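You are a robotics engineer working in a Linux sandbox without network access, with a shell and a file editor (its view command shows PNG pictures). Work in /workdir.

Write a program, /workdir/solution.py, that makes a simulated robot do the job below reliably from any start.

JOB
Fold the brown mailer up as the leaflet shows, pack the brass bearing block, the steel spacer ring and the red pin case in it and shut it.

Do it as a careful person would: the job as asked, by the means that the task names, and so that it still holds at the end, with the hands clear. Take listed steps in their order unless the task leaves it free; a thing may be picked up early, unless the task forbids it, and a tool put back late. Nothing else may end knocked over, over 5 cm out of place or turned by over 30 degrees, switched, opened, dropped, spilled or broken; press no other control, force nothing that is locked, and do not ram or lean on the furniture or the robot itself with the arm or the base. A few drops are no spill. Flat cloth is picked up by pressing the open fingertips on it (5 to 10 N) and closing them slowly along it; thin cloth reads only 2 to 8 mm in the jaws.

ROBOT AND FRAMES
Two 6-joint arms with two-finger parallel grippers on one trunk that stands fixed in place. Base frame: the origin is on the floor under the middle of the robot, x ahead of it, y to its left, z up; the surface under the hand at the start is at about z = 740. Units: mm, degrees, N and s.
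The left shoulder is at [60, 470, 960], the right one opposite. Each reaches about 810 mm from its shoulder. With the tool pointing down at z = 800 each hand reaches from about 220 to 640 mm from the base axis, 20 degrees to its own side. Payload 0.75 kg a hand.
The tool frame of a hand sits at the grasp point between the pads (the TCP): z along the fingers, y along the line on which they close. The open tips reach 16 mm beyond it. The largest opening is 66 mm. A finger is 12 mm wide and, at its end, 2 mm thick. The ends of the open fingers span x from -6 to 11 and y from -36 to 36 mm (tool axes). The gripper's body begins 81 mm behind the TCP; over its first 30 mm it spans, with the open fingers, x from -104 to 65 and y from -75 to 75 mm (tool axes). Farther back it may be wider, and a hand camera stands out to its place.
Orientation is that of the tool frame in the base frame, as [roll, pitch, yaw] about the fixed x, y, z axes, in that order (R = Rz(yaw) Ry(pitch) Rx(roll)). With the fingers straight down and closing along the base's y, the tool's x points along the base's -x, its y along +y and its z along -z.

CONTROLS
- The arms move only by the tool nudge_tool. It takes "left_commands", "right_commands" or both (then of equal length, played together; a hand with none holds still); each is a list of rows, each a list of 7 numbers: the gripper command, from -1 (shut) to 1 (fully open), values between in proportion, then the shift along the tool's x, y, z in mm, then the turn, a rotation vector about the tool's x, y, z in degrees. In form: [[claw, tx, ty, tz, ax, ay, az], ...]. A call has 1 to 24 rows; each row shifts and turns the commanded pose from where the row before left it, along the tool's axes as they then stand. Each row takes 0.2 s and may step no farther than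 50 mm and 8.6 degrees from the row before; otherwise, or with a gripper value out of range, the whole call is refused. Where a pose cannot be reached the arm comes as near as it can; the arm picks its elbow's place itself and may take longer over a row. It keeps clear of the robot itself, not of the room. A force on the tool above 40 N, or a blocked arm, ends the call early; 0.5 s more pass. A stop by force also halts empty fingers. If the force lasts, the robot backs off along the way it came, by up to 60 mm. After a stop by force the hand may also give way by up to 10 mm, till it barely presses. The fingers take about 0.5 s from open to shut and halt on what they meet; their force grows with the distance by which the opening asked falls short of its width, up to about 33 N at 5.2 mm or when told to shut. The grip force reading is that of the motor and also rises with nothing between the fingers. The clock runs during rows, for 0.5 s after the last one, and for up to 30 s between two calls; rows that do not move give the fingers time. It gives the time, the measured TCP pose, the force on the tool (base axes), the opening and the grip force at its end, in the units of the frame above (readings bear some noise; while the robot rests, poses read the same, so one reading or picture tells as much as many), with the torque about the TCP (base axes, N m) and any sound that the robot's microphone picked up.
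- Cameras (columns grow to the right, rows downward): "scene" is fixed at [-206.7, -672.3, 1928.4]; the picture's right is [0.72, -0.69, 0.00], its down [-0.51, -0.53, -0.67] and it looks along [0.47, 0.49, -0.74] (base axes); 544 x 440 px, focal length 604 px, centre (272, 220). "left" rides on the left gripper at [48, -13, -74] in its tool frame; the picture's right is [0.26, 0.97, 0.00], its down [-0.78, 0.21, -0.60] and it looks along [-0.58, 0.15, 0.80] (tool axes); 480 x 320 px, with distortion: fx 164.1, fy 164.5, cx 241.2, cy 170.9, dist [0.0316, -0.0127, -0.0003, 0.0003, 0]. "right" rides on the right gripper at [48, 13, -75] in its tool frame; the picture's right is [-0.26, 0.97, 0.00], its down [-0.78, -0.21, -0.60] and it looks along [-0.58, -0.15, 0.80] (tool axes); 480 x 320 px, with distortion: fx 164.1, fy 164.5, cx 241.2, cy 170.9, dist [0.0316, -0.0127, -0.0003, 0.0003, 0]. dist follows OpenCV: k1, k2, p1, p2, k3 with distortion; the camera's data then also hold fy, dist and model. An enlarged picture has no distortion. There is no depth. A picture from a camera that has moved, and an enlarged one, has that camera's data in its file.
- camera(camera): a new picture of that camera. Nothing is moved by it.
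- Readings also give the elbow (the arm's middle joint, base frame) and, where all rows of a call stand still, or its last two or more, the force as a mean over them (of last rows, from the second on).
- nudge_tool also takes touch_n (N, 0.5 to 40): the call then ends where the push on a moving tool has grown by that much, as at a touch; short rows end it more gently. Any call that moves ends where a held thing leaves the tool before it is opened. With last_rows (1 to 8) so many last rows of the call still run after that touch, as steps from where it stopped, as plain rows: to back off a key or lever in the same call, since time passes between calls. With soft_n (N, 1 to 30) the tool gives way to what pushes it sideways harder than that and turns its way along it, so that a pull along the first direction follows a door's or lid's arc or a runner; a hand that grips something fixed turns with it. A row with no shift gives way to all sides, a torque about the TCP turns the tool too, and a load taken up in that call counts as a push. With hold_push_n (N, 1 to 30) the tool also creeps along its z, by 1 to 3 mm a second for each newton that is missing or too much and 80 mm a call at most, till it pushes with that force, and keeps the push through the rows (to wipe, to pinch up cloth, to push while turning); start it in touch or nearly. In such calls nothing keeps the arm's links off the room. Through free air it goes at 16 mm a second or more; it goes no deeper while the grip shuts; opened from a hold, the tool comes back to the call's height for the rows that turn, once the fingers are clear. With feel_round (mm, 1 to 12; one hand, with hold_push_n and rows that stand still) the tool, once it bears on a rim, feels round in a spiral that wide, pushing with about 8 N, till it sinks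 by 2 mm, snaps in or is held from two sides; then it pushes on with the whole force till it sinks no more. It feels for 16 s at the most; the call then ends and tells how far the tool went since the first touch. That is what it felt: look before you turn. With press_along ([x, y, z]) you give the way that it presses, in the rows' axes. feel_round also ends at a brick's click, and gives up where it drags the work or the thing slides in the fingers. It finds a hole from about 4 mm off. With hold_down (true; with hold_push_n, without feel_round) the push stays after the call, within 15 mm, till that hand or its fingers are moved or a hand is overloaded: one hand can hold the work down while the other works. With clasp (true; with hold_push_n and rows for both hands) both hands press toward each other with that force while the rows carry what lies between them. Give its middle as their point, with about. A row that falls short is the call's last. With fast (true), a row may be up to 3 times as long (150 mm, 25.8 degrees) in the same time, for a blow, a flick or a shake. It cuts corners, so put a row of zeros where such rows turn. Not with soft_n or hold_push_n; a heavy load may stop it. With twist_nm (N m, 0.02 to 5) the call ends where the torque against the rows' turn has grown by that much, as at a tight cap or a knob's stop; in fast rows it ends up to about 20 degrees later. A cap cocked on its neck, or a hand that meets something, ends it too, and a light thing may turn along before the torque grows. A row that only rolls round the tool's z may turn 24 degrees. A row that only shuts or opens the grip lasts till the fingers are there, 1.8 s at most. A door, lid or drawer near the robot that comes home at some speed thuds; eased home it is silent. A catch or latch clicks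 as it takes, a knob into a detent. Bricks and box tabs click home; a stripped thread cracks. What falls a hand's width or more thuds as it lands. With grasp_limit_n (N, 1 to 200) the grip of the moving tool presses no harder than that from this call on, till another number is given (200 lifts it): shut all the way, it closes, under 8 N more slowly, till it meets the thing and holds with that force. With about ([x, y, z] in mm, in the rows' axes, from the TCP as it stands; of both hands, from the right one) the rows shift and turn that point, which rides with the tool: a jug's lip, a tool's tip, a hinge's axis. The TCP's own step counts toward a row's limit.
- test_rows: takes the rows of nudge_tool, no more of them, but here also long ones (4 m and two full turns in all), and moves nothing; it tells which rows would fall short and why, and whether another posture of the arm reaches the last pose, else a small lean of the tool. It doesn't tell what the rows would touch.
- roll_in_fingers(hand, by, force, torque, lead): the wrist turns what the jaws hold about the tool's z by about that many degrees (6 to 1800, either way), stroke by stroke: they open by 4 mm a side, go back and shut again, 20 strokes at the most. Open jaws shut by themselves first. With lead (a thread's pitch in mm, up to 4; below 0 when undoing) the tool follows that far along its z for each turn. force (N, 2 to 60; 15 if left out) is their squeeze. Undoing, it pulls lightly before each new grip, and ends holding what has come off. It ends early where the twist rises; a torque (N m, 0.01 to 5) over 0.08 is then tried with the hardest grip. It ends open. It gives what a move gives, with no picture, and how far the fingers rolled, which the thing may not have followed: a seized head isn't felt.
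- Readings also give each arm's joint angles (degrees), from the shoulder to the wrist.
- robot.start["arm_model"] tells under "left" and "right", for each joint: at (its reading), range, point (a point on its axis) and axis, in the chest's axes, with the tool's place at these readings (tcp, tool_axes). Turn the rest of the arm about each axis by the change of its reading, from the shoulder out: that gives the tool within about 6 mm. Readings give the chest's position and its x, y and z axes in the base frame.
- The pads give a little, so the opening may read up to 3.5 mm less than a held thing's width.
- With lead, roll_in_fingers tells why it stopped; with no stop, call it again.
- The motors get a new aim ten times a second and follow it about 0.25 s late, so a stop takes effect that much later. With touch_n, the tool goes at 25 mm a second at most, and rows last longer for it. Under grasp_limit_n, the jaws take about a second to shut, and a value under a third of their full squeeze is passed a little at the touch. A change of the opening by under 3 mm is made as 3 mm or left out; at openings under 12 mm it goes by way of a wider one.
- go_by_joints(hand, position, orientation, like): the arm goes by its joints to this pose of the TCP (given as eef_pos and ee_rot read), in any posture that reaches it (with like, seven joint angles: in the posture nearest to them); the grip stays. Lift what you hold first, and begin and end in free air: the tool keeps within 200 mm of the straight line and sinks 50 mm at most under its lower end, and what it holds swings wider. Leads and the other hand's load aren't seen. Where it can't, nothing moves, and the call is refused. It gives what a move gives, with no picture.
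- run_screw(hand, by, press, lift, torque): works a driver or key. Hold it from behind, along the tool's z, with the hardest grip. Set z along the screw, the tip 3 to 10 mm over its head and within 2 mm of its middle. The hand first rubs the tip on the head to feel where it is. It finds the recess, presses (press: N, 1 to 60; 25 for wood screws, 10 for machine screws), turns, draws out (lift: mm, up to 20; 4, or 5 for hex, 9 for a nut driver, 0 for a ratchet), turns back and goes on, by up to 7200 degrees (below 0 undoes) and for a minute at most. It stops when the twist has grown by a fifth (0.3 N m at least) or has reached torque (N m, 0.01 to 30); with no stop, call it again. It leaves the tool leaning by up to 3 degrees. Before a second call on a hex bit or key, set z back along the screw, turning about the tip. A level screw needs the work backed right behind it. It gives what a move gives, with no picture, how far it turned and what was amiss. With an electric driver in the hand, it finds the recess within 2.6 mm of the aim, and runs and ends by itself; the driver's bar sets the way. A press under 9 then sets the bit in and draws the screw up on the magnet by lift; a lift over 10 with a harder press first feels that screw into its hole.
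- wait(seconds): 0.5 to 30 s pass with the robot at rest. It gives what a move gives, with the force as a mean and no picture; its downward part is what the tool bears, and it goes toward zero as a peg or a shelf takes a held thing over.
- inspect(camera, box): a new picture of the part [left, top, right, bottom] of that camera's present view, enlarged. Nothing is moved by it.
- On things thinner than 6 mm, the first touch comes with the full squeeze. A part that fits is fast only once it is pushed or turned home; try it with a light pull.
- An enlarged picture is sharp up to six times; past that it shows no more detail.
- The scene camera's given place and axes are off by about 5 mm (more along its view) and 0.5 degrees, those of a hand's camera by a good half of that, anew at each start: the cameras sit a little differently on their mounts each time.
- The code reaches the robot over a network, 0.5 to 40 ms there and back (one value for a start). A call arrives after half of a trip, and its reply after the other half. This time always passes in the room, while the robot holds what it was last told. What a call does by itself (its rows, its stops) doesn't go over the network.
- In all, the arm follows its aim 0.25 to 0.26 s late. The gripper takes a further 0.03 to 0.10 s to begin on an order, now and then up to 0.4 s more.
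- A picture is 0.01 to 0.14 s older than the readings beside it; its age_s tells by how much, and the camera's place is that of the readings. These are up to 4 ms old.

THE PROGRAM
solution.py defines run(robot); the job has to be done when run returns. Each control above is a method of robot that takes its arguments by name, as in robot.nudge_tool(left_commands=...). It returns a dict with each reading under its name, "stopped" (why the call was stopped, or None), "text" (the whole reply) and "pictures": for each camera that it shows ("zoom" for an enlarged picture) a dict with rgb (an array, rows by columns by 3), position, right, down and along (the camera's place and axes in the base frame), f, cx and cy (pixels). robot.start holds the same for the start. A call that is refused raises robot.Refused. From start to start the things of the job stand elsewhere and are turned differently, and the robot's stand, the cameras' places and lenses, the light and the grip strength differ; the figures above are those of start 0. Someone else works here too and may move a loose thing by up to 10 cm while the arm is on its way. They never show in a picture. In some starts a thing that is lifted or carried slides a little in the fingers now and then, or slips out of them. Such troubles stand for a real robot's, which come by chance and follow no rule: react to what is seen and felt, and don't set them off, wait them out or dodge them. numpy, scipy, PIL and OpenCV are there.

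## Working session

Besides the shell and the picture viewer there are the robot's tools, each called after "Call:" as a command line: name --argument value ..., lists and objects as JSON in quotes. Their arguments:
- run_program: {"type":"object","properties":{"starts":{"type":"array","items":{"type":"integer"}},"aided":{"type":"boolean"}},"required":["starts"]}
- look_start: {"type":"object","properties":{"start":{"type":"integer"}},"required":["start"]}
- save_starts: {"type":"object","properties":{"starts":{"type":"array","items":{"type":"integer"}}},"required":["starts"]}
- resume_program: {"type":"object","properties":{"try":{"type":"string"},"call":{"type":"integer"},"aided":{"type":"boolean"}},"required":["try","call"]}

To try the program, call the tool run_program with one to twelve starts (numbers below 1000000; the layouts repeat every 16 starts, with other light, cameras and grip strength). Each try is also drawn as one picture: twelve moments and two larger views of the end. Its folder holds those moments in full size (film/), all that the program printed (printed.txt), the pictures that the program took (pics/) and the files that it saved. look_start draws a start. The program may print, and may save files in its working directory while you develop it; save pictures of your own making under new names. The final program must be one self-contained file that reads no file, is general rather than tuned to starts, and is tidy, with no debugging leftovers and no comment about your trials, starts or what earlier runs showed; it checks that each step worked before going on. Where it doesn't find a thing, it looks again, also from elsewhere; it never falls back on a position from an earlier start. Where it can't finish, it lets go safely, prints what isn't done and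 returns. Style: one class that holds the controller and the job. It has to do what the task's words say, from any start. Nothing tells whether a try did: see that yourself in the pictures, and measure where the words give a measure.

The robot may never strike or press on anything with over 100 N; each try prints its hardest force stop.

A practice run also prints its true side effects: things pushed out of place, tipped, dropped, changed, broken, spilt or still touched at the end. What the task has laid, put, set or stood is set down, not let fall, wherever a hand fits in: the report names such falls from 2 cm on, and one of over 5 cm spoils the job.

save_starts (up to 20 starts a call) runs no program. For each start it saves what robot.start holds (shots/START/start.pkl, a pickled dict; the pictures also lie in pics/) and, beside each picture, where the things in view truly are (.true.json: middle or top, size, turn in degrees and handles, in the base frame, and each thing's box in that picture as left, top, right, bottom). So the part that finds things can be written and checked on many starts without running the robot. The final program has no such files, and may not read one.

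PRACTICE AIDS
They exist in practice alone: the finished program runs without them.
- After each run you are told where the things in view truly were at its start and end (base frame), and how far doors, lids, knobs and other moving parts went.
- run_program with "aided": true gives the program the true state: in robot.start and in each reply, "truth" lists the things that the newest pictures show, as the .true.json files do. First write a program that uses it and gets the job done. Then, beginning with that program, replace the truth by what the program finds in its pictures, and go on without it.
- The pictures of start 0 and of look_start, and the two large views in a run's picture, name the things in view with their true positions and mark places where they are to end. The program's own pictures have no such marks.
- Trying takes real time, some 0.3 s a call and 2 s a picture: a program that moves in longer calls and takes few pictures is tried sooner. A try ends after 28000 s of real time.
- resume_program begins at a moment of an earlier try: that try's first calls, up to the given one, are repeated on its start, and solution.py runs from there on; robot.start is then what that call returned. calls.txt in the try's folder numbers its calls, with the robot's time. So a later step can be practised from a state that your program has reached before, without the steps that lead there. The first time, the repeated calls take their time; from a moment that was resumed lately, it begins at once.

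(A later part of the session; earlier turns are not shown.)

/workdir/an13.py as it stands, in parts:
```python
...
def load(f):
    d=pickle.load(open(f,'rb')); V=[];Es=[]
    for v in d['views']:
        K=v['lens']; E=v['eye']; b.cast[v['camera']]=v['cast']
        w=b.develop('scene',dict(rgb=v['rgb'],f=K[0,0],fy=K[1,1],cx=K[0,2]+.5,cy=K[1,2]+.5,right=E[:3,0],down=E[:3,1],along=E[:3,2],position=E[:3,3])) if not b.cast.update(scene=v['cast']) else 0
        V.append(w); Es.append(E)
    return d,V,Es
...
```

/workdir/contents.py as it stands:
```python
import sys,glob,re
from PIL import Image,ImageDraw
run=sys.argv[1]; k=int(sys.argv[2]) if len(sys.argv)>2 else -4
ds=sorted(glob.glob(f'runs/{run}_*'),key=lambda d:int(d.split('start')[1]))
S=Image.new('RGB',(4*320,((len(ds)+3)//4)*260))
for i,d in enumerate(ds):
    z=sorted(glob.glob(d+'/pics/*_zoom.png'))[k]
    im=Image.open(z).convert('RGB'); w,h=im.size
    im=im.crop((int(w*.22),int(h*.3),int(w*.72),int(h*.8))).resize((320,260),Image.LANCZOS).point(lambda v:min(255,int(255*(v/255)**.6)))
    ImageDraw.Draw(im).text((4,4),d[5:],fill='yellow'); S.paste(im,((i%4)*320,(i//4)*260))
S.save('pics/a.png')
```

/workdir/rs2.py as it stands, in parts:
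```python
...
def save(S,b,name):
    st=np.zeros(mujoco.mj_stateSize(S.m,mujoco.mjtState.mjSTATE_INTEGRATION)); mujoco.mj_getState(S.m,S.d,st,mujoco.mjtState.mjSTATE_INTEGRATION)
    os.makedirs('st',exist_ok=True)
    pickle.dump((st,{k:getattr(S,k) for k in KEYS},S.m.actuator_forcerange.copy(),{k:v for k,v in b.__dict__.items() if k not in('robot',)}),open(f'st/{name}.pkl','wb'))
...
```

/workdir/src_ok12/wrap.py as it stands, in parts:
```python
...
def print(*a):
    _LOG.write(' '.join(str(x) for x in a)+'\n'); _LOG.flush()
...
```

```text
truly, at the start (base frame, mm): brown mailer middle [324.0, 143.0, 741.0], turned -124.0 degrees; brass bearing block middle [541.0, -389.0, 748.0], turned 105.0 degrees; brown mailer inside top [327.0, 141.0, 743.0], turned -124.0 degrees; steel spacer ring middle [658.0, 450.0, 748.0], turned 159.0 degrees; red pin case middle [645.0, 238.0, 749.0], turned -63.0 degrees; brown mailer left inner wall middle [450.0, 328.0, 741.0], turned to 0.0 degrees (shut 90.0, open 0.0); brown mailer left wall top middle [428.0, 296.0, 741.0], turned to 0.0 degrees (shut 90.0, open 0.0); brown mailer left outer wall middle [406.0, 263.0, 741.0], turned to 0.0 degrees (shut 90.0, open 0.0); brown mailer right back ear middle [331.0, -26.0, 741.0], turned to 0.0 degrees (shut 90.0, open 0.0); brown mailer left front ear middle [316.0, 312.0, 741.0], turned to -0.0 degrees (shut 90.0, open 0.0); brown mailer right lid wing middle [423.0, -76.0, 741.0], turned to 0.0 degrees (shut 90.0, open 0.0); brown mailer right outer wall middle [242.0, 23.0, 741.0], turned to -0.0 degrees (shut 90.0, open 0.0); brown mailer right wall top middle [219.0, -9.0, 741.0], turned to 0.0 degrees (shut 90.0, open 0.0); brown mailer left back ear middle [484.0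, 197.0, 741.0], turned to 0.0 degrees (shut 90.0, open 0.0); brown mailer right inner wall middle [197.0, -42.0, 741.0], turned to 0.0 degrees (shut 90.0, open 0.0); brown mailer back wall middle [409.0, 85.0, 741.0], turned to -0.0 degrees (shut 90.0, open 0.0)
truly, at the end (base frame, mm): brown mailer left wall top middle [460.0, 108.0, 814.0], turned to 92.8 degrees (shut 90.0, open 0.0); brown mailer right wall top middle [451.0, -102.0, 815.0], turned to 86.0 degrees (shut 90.0, open 0.0); brown mailer left outer wall middle [460.0, 111.0, 778.0], turned to 89.6 degrees (shut 90.0, open 0.0); brown mailer right outer wall middle [451.0, -105.0, 778.0], turned to 89.6 degrees (shut 90.0, open 0.0); brown mailer left lid wing middle [460.0, 100.0, 785.0], turned to 89.2 degrees (shut 90.0, open 0.0); brown mailer left inner wall middle [460.0, 104.0, 778.0], turned to 86.6 degrees (shut 90.0, open 0.0); brown mailer right lid wing middle [452.0, -94.0, 785.0], turned to 89.2 degrees (shut 90.0, open 0.0); brown mailer right inner wall middle [451.0, -98.0, 779.0], turned to 93.4 degrees (shut 90.0, open 0.0); brown mailer lid middle [456.0, 3.0, 812.0], turned to 91.0 degrees (shut 90.0, open 0.0); brown mailer front wall middle [389.0, 6.0, 778.0], turned to 89.3 degrees (shut 90.0, open 0.0); brown mailer tuck flap middle [392.0, 6.0, 777.0], turned to 88.7 degrees (shut 90.0, open 0.0); brown mailer back wall middle [521.0, 0.0, 778.0], turned to 91.0 degrees (shut 90.0, open 0.0); leaflet middle [798.0, 75.0, 873.0], turned -91.0 degrees
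truly, parts that move: brown mailer left inner wall turns from 90 (shut) to 0 (open) degrees: 0 at the start, -0.1 to 115.2 on the way, 86.6 at the end; brown mailer left wall top turns from 90 (shut) to 0 (open) degrees: 0 at the start, -0.1 to 98.1 on the way, 92.8 at the end; brown mailer left outer wall turns from 90 (shut) to 0 (open) degrees: 0 at the start, 0 to 90.4 on the way, 89.6 at the end; brown mailer right back ear turns from 90 (shut) to 0 (open) degrees: 0 at the start, -1.1 to 134.5 on the way, 89.6 at the end; brown mailer left front ear turns from 90 (shut) to 0 (open) degrees: -0 at the start, -19.3 to 136.9 on the way, 89.6 at the end; brown mailer right lid wing turns from 90 (shut) to 0 (open) degrees: 0 at the start, -0.5 to 114.4 on the way, 89.2 at the end; brown mailer right outer wall turns from 90 (shut) to 0 (open) degrees: -0 at the start, -0 to 90.4 on the way, 89.6 at the end; brown mailer right wall top turns from 90 (shut) to 0 (open) degrees: 0 at the start, 0 to 98.3 on the way, 86 at the end
The mailer is folded, packed and shut.

start 257: the program ran to its end; ended at 919 s after 574 calls; force stops 0; side effects: none; picture: runs/081_start257/film.png
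truly, at the start (base frame, mm): brown mailer middle [312.0, -20.0, 741.0], turned -117.0 degrees; brass bearing block middle [464.0, -342.0, 748.0], turned 156.0 degrees; brown mailer inside top [316.0, -22.0, 743.0], turned -117.0 degrees; steel spacer ring middle [529.0, 169.0, 748.0], turned 120.0 degrees; red pin case middle [362.0, 301.0, 749.0], turned -96.0 degrees; brown mailer left front ear middle [284.0, 146.0, 741.0], turned to -0.0 degrees (shut 90.0, open 0.0); brown mailer right back ear middle [341.0, -187.0, 741.0], turned to 0.0 degrees (shut 90.0, open 0.0); brown mailer left wall top middle [397.0, 144.0, 741.0], turned to 0.0 degrees (shut 90.0, open 0.0); brown mailer left outer wall middle [379.0, 108.0, 741.0], turned to 0.0 degrees (shut 90.0, open 0.0); brown mailer back wall middle [404.0, -68.0, 741.0], turned to -0.0 degrees (shut 90.0, open 0.0); brown mailer right outer wall middle [246.0, -149.0, 741.0], turned to -0.0 degrees (shut 90.0, open 0.0); brown mailer left inner wall middle [415.0, 179.0, 741.0], turned to 0.0 degrees (shut 90.0, open 0.0); brown mailer right wall top middle [228.0, -185.0, 741.0], turned to 0.0 degrees (shut 90.0, open 0.0); brown mailer right lid wing middle [438.0, -225.0, 741.0], turned to 0.0 degrees (shut 90.0, open 0.0); brown mailer right inner wall middle [210.0, -220.0, 741.0], turned to 0.0 degrees (shut 90.0, open 0.0); brown mailer front wall middle [221.0, 27.0, 741.0], turned to 0.0 degrees (shut 90.0, open 0.0)
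truly, at the end (base frame, mm): brown mailer left wall top middle [459.0, 100.0, 814.0], turned to 93.4 degrees (shut 90.0, open 0.0); brown mailer right wall top middle [442.0, -110.0, 815.0], turned to 87.9 degrees (shut 90.0, open 0.0); brown mailer left outer wall middle [460.0, 103.0, 778.0], turned to 89.6 degrees (shut 90.0, open 0.0); brown mailer right outer wall middle [441.0, -113.0, 778.0], turned to 89.6 degrees (shut 90.0, open 0.0); brown mailer left lid wing middle [459.0, 92.0, 785.0], turned to 89.2 degrees (shut 90.0, open 0.0); brown mailer left inner wall middle [459.0, 96.0, 778.0], turned to 86.0 degrees (shut 90.0, open 0.0); brown mailer right lid wing middle [443.0, -102.0, 785.0], turned to 89.2 degrees (shut 90.0, open 0.0); brown mailer right inner wall middle [442.0, -106.0, 779.0], turned to 91.5 degrees (shut 90.0, open 0.0); brown mailer lid middle [451.0, -5.0, 812.0], turned to 91.0 degrees (shut 90.0, open 0.0); brown mailer front wall middle [384.0, 1.0, 778.0], turned to 89.3 degrees (shut 90.0, open 0.0); brown mailer tuck flap middle [387.0, 1.0, 777.0], turned to 88.7 degrees (shut 90.0, open 0.0); brown mailer back wall middle [516.0, -10.0, 778.0], turned to 91.0 degrees (shut 90.0, open 0.0); leaflet middle [749.0, -100.0, 873.0], turned -90.0 degrees
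truly, parts that move: brown mailer left front ear turns from 90 (shut) to 0 (open) degrees: -0 at the start, -19.1 to 138.8 on the way, 89.6 at the end; brown mailer right back ear turns from 90 (shut) to 0 (open) degrees: 0 at the start, -0.9 to 136.6 on the way, 89.6 at the end; brown mailer left wall top turns from 90 (shut) to 0 (open) degrees: 0 at the start, 0 to 97.9 on the way, 93.4 at the end; brown mailer left outer wall turns from 90 (shut) to 0 (open) degrees: 0 at the start, 0 to 90.4 on the way, 89.6 at the end; brown mailer back wall turns from 90 (shut) to 0 (open) degrees: -0 at the start, -0 to 95.6 on the way, 91 at the end; brown mailer right outer wall turns from 90 (shut) to 0 (open) degrees: -0 at the start, -0.3 to 90.4 on the way, 89.6 at the end; brown mailer left inner wall turns from 90 (shut) to 0 (open) degrees: 0 at the start, 0 to 110 on the way, 86 at the end; brown mailer right wall top turns from 90 (shut) to 0 (open) degrees: 0 at the start, -0.3 to 99.3 on the way, 87.9 at the end
The mailer is folded, packed and shut.

start 258: the program ran to its end; ended at 929 s after 581 calls; force stops 0; side effects: none; picture: runs/081_start258/film.png
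truly, at the start (base frame, mm): brown mailer middle [292.0, -37.0, 741.0], turned -118.0 degrees; brass bearing block middle [581.0, -330.0, 748.0], turned 175.0 degrees; brown mailer inside top [296.0, -39.0, 743.0], turned -118.0 degrees; steel spacer ring middle [439.0, 245.0, 748.0], turned -135.0 degrees; red pin case middle [506.0, 344.0, 749.0], turned 64.0 degrees; brown mailer left inner wall middle [396.0, 161.0, 741.0], turned to 0.0 degrees (shut 90.0, open 0.0); brown mailer left wall top middle [378.0, 126.0, 741.0], turned to 0.0 degrees (shut 90.0, open 0.0); brown mailer right outer wall middle [225.0, -166.0, 741.0], turned to -0.0 degrees (shut 90.0, open 0.0); brown mailer left outer wall middle [359.0, 91.0, 741.0], turned to 0.0 degrees (shut 90.0, open 0.0); brown mailer left front ear middle [265.0, 130.0, 741.0], turned to -0.0 degrees (shut 90.0, open 0.0); brown mailer right wall top middle [206.0, -201.0, 741.0], turned to 0.0 degrees (shut 90.0, open 0.0); brown mailer right back ear middle [319.0, -204.0, 741.0], turned to 0.0 degrees (shut 90.0, open 0.0); brown mailer back wall middle [383.0, -85.0, 741.0], turned to -0.0 degrees (shut 90.0, open 0.0); brown mailer right front ear middle [139.0, -110.0, 741.0], turned to -0.0 degrees (shut 90.0, open 0.0); brown mailer front wall middle [201.0, 10.0, 741.0], turned to 0.0 degrees (shut 90.0, open 0.0); brown mailer right inner wall middle [188.0, -236.0, 741.0], turned to 0.0 degrees (shut 90.0, open 0.0)
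truly, at the end (base frame, mm): brown mailer left wall top middle [450.0, 104.0, 815.0], turned to 82.6 degrees (shut 90.0, open 0.0); brown mailer right wall top middle [447.0, -106.0, 815.0], turned to 82.1 degrees (shut 90.0, open 0.0); brown mailer left outer wall middle [450.0, 107.0, 778.0], turned to 89.7 degrees (shut 90.0, open 0.0); brown mailer left lid wing middle [450.0, 96.0, 785.0], turned to 89.2 degrees (shut 90.0, open 0.0); brown mailer left inner wall middle [450.0, 100.0, 779.0], turned to 96.8 degrees (shut 90.0, open 0.0); brown mailer right outer wall middle [447.0, -110.0, 778.0], turned to 89.7 degrees (shut 90.0, open 0.0); brown mailer right lid wing middle [447.0, -99.0, 785.0], turned to 89.2 degrees (shut 90.0, open 0.0); brown mailer right inner wall middle [447.0, -103.0, 779.0], turned to 97.3 degrees (shut 90.0, open 0.0); brown mailer lid middle [448.0, -1.0, 812.0], turned to 91.0 degrees (shut 90.0, open 0.0); brown mailer tuck flap middle [384.0, 0.0, 777.0], turned to 88.7 degrees (shut 90.0, open 0.0); brown mailer front wall middle [381.0, 0.0, 778.0], turned to 89.3 degrees (shut 90.0, open 0.0); brown mailer back wall middle [514.0, -2.0, 778.0], turned to 91.0 degrees (shut 90.0, open 0.0); leaflet middle [752.0, 22.0, 873.0], turned -91.0 degrees
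truly, parts that move: brown mailer left inner wall turns from 90 (shut) to 0 (open) degrees: 0 at the start, 0 to 118.5 on the way, 96.8 at the end; brown mailer left wall top turns from 90 (shut) to 0 (open) degrees: 0 at the start, 0 to 98.2 on the way, 82.6 at the end; brown mailer right outer wall turns from 90 (shut) to 0 (open) degrees: -0 at the start, -0 to 90.4 on the way, 89.7 at the end; brown mailer left outer wall turns from 90 (shut) to 0 (open) degrees: 0 at the start, 0 to 90.4 on the way, 89.7 at the end; brown mailer left front ear turns from 90 (shut) to 0 (open) degrees: -0 at the start, -24.1 to 138.8 on the way, 89.6 at the end; brown mailer right wall top turns from 90 (shut) to 0 (open) degrees: 0 at the start, 0 to 91.1 on the way, 82.1 at the end; brown mailer right back ear turns from 90 (shut) to 0 (open) degrees: 0 at the start, -0.9 to 134.7 on the way, 89.6 at the end; brown mailer back wall turns from 90 (shut) to 0 (open) degrees: -0 at the start, -0.2 to 139.6 on the way, 91 at the end
The mailer is folded, packed and shut.

start 259: the program ran to its end; ended at 929 s after 580 calls; force stops 0; side effects: none; picture: runs/081_start259/film.png
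truly, at the start (base frame, mm): brown mailer middle [302.0, -67.0, 741.0], turned -84.0 degrees; brass bearing block middle [427.0, -286.0, 748.0], turned -148.0 degrees; brown mailer inside top [306.0, -67.0, 743.0], turned -84.0 degrees; steel spacer ring middle [440.0, 223.0, 748.0], turned -63.0 degrees; red pin case middle [658.0, 313.0, 749.0], turned 143.0 degrees; brown mailer right outer wall middle [317.0, -211.0, 741.0], turned to -0.0 degrees (shut 90.0, open 0.0); brown mailer right wall top middle [322.0, -251.0, 741.0], turned to 0.0 degrees (shut 90.0, open 0.0); brown mailer right back ear middle [417.0, -190.0, 741.0], turned to 0.0 degrees (shut 90.0, open 0.0); brown mailer left inner wall middle [278.0, 156.0, 741.0], turned to 0.0 degrees (shut 90.0, open 0.0); brown mailer right front ear middle [215.0, -212.0, 741.0], turned to -0.0 degrees (shut 90.0, open 0.0); brown mailer left wall top middle [282.0, 117.0, 741.0], turned to 0.0 degrees (shut 90.0, open 0.0); brown mailer back wall middle [404.0, -56.0, 741.0], turned to -0.0 degrees (shut 90.0, open 0.0); brown mailer right inner wall middle [326.0, -290.0, 741.0], turned to 0.0 degrees (shut 90.0, open 0.0); brown mailer front wall middle [200.0, -78.0, 741.0], turned to 0.0 degrees (shut 90.0, open 0.0); brown mailer left outer wall middle [286.0, 77.0, 741.0], turned to 0.0 degrees (shut 90.0, open 0.0); brown mailer left back ear middle [388.0, 78.0, 741.0], turned to 0.0 degrees (shut 90.0, open 0.0)
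truly, at the end (base frame, mm): brown mailer left wall top middle [447.0, 104.0, 814.0], turned to 91.0 degrees (shut 90.0, open 0.0); brown mailer right wall top middle [451.0, -107.0, 815.0], turned to 83.0 degrees (shut 90.0, open 0.0); brown mailer left outer wall middle [447.0, 107.0, 778.0], turned to 89.6 degrees (shut 90.0, open 0.0); brown mailer left inner wall middle [447.0, 100.0, 778.0], turned to 88.4 degrees (shut 90.0, open 0.0); brown mailer right outer wall middle [451.0, -110.0, 778.0], turned to 89.7 degrees (shut 90.0, open 0.0); brown mailer right lid wing middle [451.0, -99.0, 785.0], turned to 89.2 degrees (shut 90.0, open 0.0); brown mailer right inner wall middle [451.0, -103.0, 779.0], turned to 96.4 degrees (shut 90.0, open 0.0); brown mailer lid middle [449.0, -2.0, 812.0], turned to 91.0 degrees (shut 90.0, open 0.0); brown mailer back wall middle [515.0, 0.0, 778.0], turned to 91.0 degrees (shut 90.0, open 0.0); brown mailer tuck flap middle [385.0, -3.0, 777.0], turned to 88.7 degrees (shut 90.0, open 0.0); brown mailer front wall middle [382.0, -3.0, 778.0], turned to 89.3 degrees (shut 90.0, open 0.0); leaflet middle [742.0, -23.0, 873.0], turned -92.0 degrees
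truly, parts that move: brown mailer right outer wall turns from 90 (shut) to 0 (open) degrees: -0 at the start, -0.1 to 90.4 on the way, 89.7 at the end; brown mailer right wall top turns from 90 (shut) to 0 (open) degrees: 0 at the start, -0.1 to 98.2 on the way, 83 at the end; brown mailer right back ear turns from 90 (shut) to 0 (open) degrees: 0 at the start, -1.5 to 131.6 on the way, 89.6 at the end; brown mailer left inner wall turns from 90 (shut) to 0 (open) degrees: 0 at the start, 0 to 109.6 on the way, 88.4 at the end; brown mailer right front ear turns from 90 (shut) to 0 (open) degrees: -0 at the start, -19.9 to 137.4 on the way, 89.6 at the end; brown mailer left wall top turns from 90 (shut) to 0 (open) degrees: 0 at the start, 0 to 98.3 on the way, 91 at the end; brown mailer back wall turns from 90 (shut) to 0 (open) degrees: -0 at the start, -0.2 to 140.6 on the way, 91 at the end; brown mailer right inner wall turns from 90 (shut) to 0 (open) degrees: 0 at the start, -0.3 to 108.8 on the way, 96.4 at the end
The mailer is folded, packed and shut.
```

```bash
cd /workdir && cp solution.py fallback4.py && python3 contents.py 081 -4 && python3 - <<'E'
import cv2,glob,numpy as np,json
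end={248:(742,69),249:(749,94),250:(796,-36),251:(799,-50),252:(793,-61),253:(750,43),254:(794,-58),255:(747,61),256:(798,75),257:(749,-100),258:(752,22),259:(742,-23)}
for s,(x,y) in end.items():
    d=f'runs/081_start{s}'
    c=json.load(open(d+'/pics/000_scene.json'))
    fs=sorted(glob.glob(d+'/film/*.png'))
    k=400/440; ox=(640-544*k)/2
    def rect(f):
        v,u=np.mgrid[-110:110:.5,-170:170:.5]
        P=np.dstack([x+v*.59,y+u,873+v*.81])-c['position']
        z=P@c['along']; m=np.dstack([ox+k*(c['cx']+c['f']*(P@c['right'])/z),k*(c['cy']+c['f']*(P@c['down'])/z)]).astype(np.float32)
        g=cv2.remap(cv2.imread(f,0),m,None,cv2.INTER_CUBIC).astype(np.float32)
        return g-cv2.GaussianBlur(g,(0,0),12)
    ref=rect(fs[0])[40:-40,40:-40]
    r=cv2.matchTemplate(rect(fs[-1]),ref,cv2.TM_CCOEFF_NORMED); _,sc,_,p=cv2.minMaxLoc(r)
    print(s,f"{(p[0]-40)/2:.1f},{(p[1]-40)/2:.1f} ({sc:.2f})",end=' | ')
from PIL import Image,ImageDraw
fs=sorted(glob.glob('runs/081_start254/pics/*_zoom.png'))[-10:-4]
S=Image.new('RGB',(3*420,2*340))
for i,f in enumerate(fs):
    im=Image.open(f).convert('RGB'); w,h=im.size
    im=im.crop((int(w*.15),int(h*.15),int(w*.85),int(h*.85))).resize((420,340)).point(lambda v:min(255,int(255*(v/255)**.7)))
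    ImageDraw.Draw(im).text((4,4),f[-12:],fill='yellow'); S.paste(im,((i%3)*420,(i//3)*340))
S.save('pics/b.png')
E
```

```text
248 0.0,0.0 (1.00) | 249 0.0,0.0 (0.99) | 250 0.0,0.0 (1.00) | 251 0.0,0.0 (1.00) | 252 0.0,0.0 (1.00) | 253 0.0,0.0 (0.99) | 254 0.0,0.0 (1.00) | 255 0.0,0.0 (0.99) | 256 0.0,0.0 (1.00) | 257 0.0,0.0 (0.99) | 258 0.0,0.0 (0.99) | 259 0.0,0.0 (0.99) | 
```

View /workdir/pics/a.png

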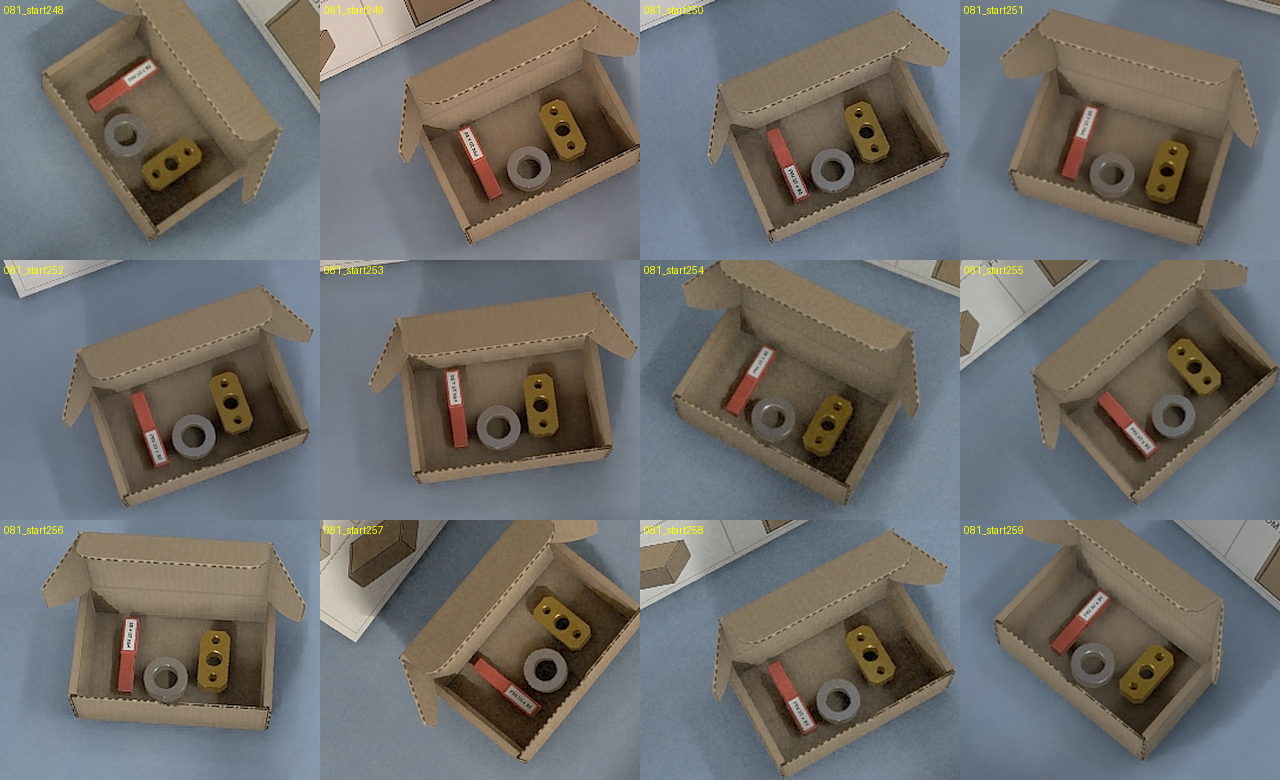

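View /workdir/pics/b.png

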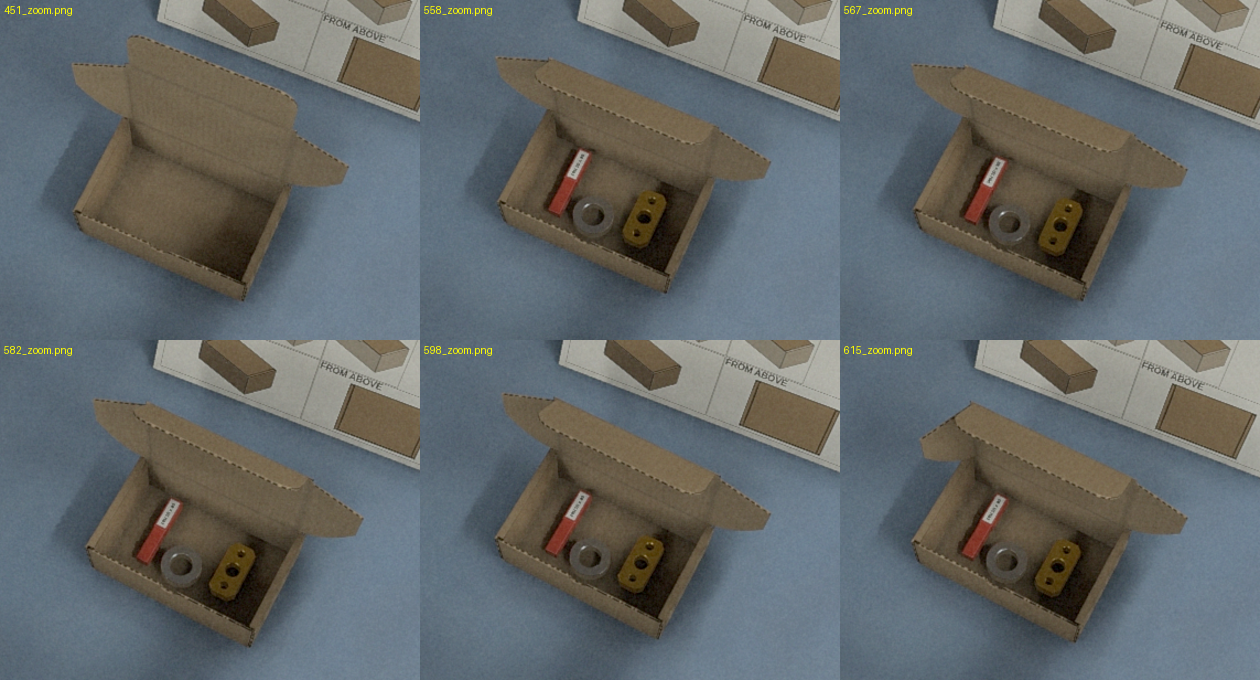

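```bash
cd /workdir && python3 - <<'E'
from PIL import Image,ImageDraw
import glob
d='runs/081_start254/pics/'
fs=[f for f in sorted(glob.glob(d+'5[56]*.png')) if 'zoom' not in f]
print(fs)
fs=fs[-4:-2]+[f for f in sorted(glob.glob(d+'*.png')) if '599' in f or '600' in f]
S=Image.new('RGB',(2*480,2*320))
for i,f in enumerate(fs):
    im=Image.open(f).convert('RGB').point(lambda v:min(255,int(255*(v/255)**.7)))
    ImageDraw.Draw(im).text((4,4),f[-13:],fill='yellow'); S.paste(im,((i%2)*480,(i//2)*320))
S.save('pics/b.png')
E
cat runs/081_start254/pics/559_*.json | cut -c1-600; for d in runs/077_*; do awk '/^MARK 14 /{f=1} /^MARK 15 /{f=0} f' $d/log.txt | grep ' fit ' | tail -1 | cut -c1-110; done
```

```text
['runs/081_start254/pics/559_left.png', 'runs/081_start254/pics/560_right.png', 'runs/081_start254/pics/568_left.png', 'runs/081_start254/pics/569_right.png']
{"position": [435.0, 362.8, 995.9], "right": [0.9658, 0.2225, -0.1334], "down": [0.2114, -0.377, 0.9017], "along": [0.1503, -0.8991, -0.4112], "f": 164.1, "cx": 241.2, "cy": 170.9, "fy": 164.5, "dist": [0.0316, -0.0127, -0.0003, 0.0003, 0], "model": "radial", "age_s": 0.034}
531 fit 0.00 x 463(+3) y -0(+2) yaw -1(+1) lid 2(+1) tk 46(-1~2)
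538 fit 0.00 x 460(-3) y -2(+3) yaw -3(+0) lid 4(+3) tk 51(+4~2)
559 fit 0.00 x 455(+2) y 5(+1) yaw -1(-0) lid 4(+3) tk 48(-2~3)
556 fit 0.00 x 455(+0) y 0(-8) yaw 0(-1) lid 1(-0) tk 49(+0~10)
546 fit 0.00 x 449(-1) y 2(-5) yaw -1(-0) lid 2(+1) tk 51(+2~4)
535 fit 0.00 x 454(+3) y 4(+1) yaw -1(+0) lid 2(+1) tk 49(+0)
537 fit 0.00 x 457(+1) y 4(-2) yaw -1(-0) lid 2(+1) tk 50(-2~4)
543 fit 0.00 x 455(-3) y 0(+2) yaw -2(+0) lid 2(+1) tk 51(-0)
512 fit 0.00 x 466(+5) y 1(+3) yaw -1(+0) lid 3(+2) tk 48(+1~3)
538 fit 0.00 x 461(+8) y 1(+3) yaw -1(-0) lid 3(+1) tk 49(-1~2)
600 fit 0.00 x 459(-2) y -2(-4) yaw -1(-1) lid 3(+2) tk 51(+2~3)
543 fit 0.00 x 463(+2) y 4(-5) yaw -0(-1) lid 4(+3) tk 50(+2~10)
```

View /workdir/pics/b.png

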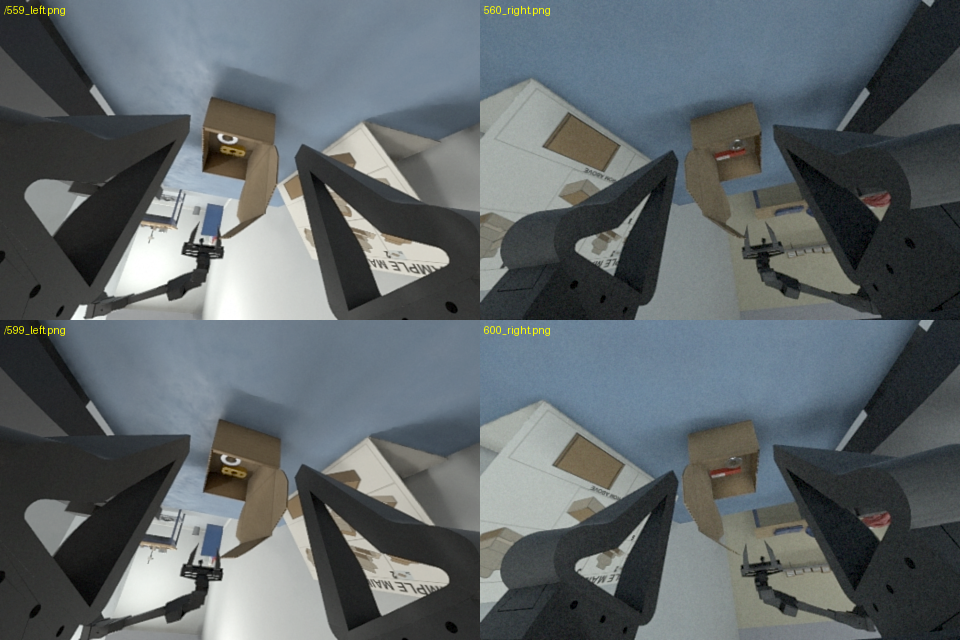

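```bash
cd /workdir && cmp solution.py fallback4.py && echo same && wc solution.py && grep -n "def \|^class " solution.py | head -200
```

```text
same
 1580  9920 83349 solution.py
41:def make_panels():
43:    def strip(x0, x1, y0, y1):
71:def sin(degrees):
75:def cos(degrees):
79:def unit(v):
83:def way(azimuth, elevation, side=1):
88:def frame(rotation=np.eye(3), origin=(0, 0, 0)):
94:def rotation(vector):
99:def rotation_vector(matrix):
103:def turn(axis, degrees, point=np.zeros(3)):
109:def nudge(six):
113:def carry(pose, points):
117:def blend(a, b, share):
122:def folded(panel, *angles):
130:def along_outline(corners, spacing, closed=True):
141:class Trouble(Exception):
145:class Packer:
146:    def __init__(self, robot):
180:    def chain(self, hand, angles):
189:    def solve(self, hand, pose, angles):
203:    def read_angles(self, hand):
206:    def where(self, hand):
210:    def too_high(self, hand):
214:    def accept(self, hand):
222:    def sag(self, hand, angles):
229:    def command(self, hand, angles, push=np.zeros(3)):
241:    def call(self, control, **arguments):
249:    def posture(self, hand, pose):
259:    def travel(self, poses, grips=None, **options):
268:    def swing(self, hand, pose):
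281:    def move(self, paths, grips=None, pushes=None, mm=32, degrees=6.5, rest=0, **options):
305:    def perform(self, steps, options):
336:    def halted(self, *hands):
344:    def rows_for(self, step):
362:    def settle(self, *hands, within=1.0):
375:    def shifted(self, hand, way):
379:    def pose(self, hand, point, azimuth, elevation, roll, within=None):
392:    def box(self):
397:    def base_of(shape):
402:    def view(self, camera, zoom_on=None, half=300):
417:    def develop(self, camera, shot):
437:    def eye(self, view, offset=None, mount=None):
447:    def project(view, eye, points):
452:    def panel_frames(self, shape):
460:    def edges(self, shape):
467:    def silhouette(self, view, eye, rims):
478:    def overlap(self, views, eyes, shape):
485:    def climb(score, x, steps, rounds=4):
504:    def find_steps(image, pixels, normals, width, inner, outer):
516:    def match(self, view, eye, shape, width):
532:    def refine(self, views, build, x, mean, spread, widths):
541:            def misses(x):
555:    def plan(self, view, image, low, high, cell, height):
562:    def search_blank(self, view):
578:    def item_votes(view, name):
585:    def search_item(self, view, name):
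605:    def fit_item(self, view, name, place):
616:        def score(place):
624:    def spot(self, name, *views):
631:    def misfit(self, view, eye, shape):
638:    def ignore_strays(self, view, eye):
645:    def search_mailer(self, views):
649:        def score(place):
658:    def fit_mailer(self, views, **spreads):
666:        def build(x):
669:        def score(x):
681:    def calibrate(self, views):
683:        def build(x, views=views):
707:    def find_fingertips(self, views):
726:            def misses(trial):
734:    def standby(self, hand):
739:    def reach(self, poses, grip):
749:    def retire(self, *hands):
753:    def mailer_views(self, *hands):
756:    def look(self, **spreads):
768:    def free_hinges(self):
774:    def glance(self, *hands, **spreads):
779:    def overlook(self):
785:    def table_views(self):
788:    def roam(self, search):
798:    def survey(self):
817:    def require(self, hinge, least):
822:    def resting(self, hand, pose, height):
828:    def lower_tip(self, hand, *stance, opening=66):
833:    def hold(self, hand, x, y, elevation, force, above=40, height=CARD, azimuth=90):
842:    def bear_down(self, force, *hands):
850:    def pry(self, hand, hinge, azimuth, radius, angle, force, roll, above=60):
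852:        def at(reach, angle, height=0):
855:        def inward(angle):
858:        def press(path, forces, mm):
873:    def pinch(self, hand, force=200):
879:    def let_go(self, *hands, height):
883:    def withdraw(self, hand, distance):
888:    def in_notch(self, hand, along, across, height):
895:    def slide(self, x, y, yaw):
897:        def poses(along, across, heights):
920:    def on_lid(self, hand, angle, y=80, wing=0):
924:    def pinch_lid(self, hand):
931:    def lift_back(self):
933:        def under(y, z, elevation, angle=0, opening=66):
956:    def raise_back(self):
972:    def raise_front(self):
977:        def at(x, z, elevation, azimuth=180):
980:        def on_arc(angle, radius, elevation):
984:        def sweep(*angles):
988:        def tipped(angle):
1023:    def on_front(self, hand, angle, radius=54):
1027:    def clamp_front(self, hand, angle=85, **place):
1037:    def clamp_lid(self, hand):
1044:    def release(self, hand, opening, *path):
1050:    def unclamp_lid(self, hand):
1053:    def unclamp(self, hand):
1056:    def fold_ear(self, hand, end):
1060:        def on_arc(angle, radius=44, rise=0):
1073:    def fold_ears(self, hand):
1086:    def side_pose(self, hand, y, z, elevation, finger, x=-10):
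1093:    def raise_side(self, hand):
1095:        def on_arc(angle, radius):
1113:    def bend_side(self, hand):
1115:        def on_inner(outer, fold, radius, elevation, off=2):
1132:    def close_side(self, hand):
1155:    def clamp_side(self, hand):
1162:    def is_latched(self, hand):
1165:    def fold_side(self, hand):
1199:    def seat_sides(self):
1201:        def poses(y, z):
1210:    def draw(self, hand, y):
1216:    def put_straight(self):
1223:    def on_item(self, place, lean, tilt=0, height=0):
1229:    def reaches(self, hand, *poses):
1239:    def choose_grip(self, hand, name):
1241:        def awkwardness(grip):
1254:    def find(self, name, hand=None):
1265:    def nearest_hand(self, name):
1268:    def pick(self, hand, name):
1270:        def seen(plan):
1304:    def holds(self, hand, name):
1308:    def put(self, hand, place, lean, tilt, floor, opening, above):
1316:    def park(self, hand, lean, tilt):
1318:        def wrist_roll(place):
1331:    def set_aside(self, name):
1342:    def is_packed(self, name):
1345:    def pack(self, name, x, y):
1347:        def over(x, y, height):
1381:    def on_tuck(self, hand, angle, y=72):
1386:    def bend_tuck(self, hand):
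1401:    def bend_wing(self, hand):
1403:        def pinch(angle, back=0):
1420:    def enter_wings(self):
1422:        def pose(hand, lid, x, y, z, tilt, opening):
1426:        def follow(*steps):
1444:    def lift_lid(self):
1446:        def under(lid, shift):
1461:    def shut_lid(self):
1466:        def fingers(point, finger, elevation, opening):
1471:        def on_tuck(lid, tuck, radius, elevation, opening):
1474:        def on_top(lid, elevation=64, opening=66, off=1):
1477:        def steer(pose, *steps, mm=7, push=0):
1516:    def centre_blank(self):
1525:    def back_off(self):
1541:    def work(self):
1564:    def steps(self):
1579:def run(robot):
```

```bash
cd /workdir && grep -n -i "truth\|open(\|pickle\|np.load\|imwrite\|imread\|start [0-9]\|trial\|debug\|TODO" solution.py; ls src
```

```text
493:                        trial = x.copy()
494:                        trial[k] += sign * steps[k] / 2 ** level
495:                        value = score(trial)
497:                            x, best = trial, value
726:            def misses(trial):
727:                return np.r_[((self.project(view, eye, points + trial)[0] - spots) * normals).sum(1)[found], trial / 2]
a_head.py
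b_arm.py
c_see.py
d_job.py
e_pack.py
f_lid.py
g_work.py
wrap.py
```

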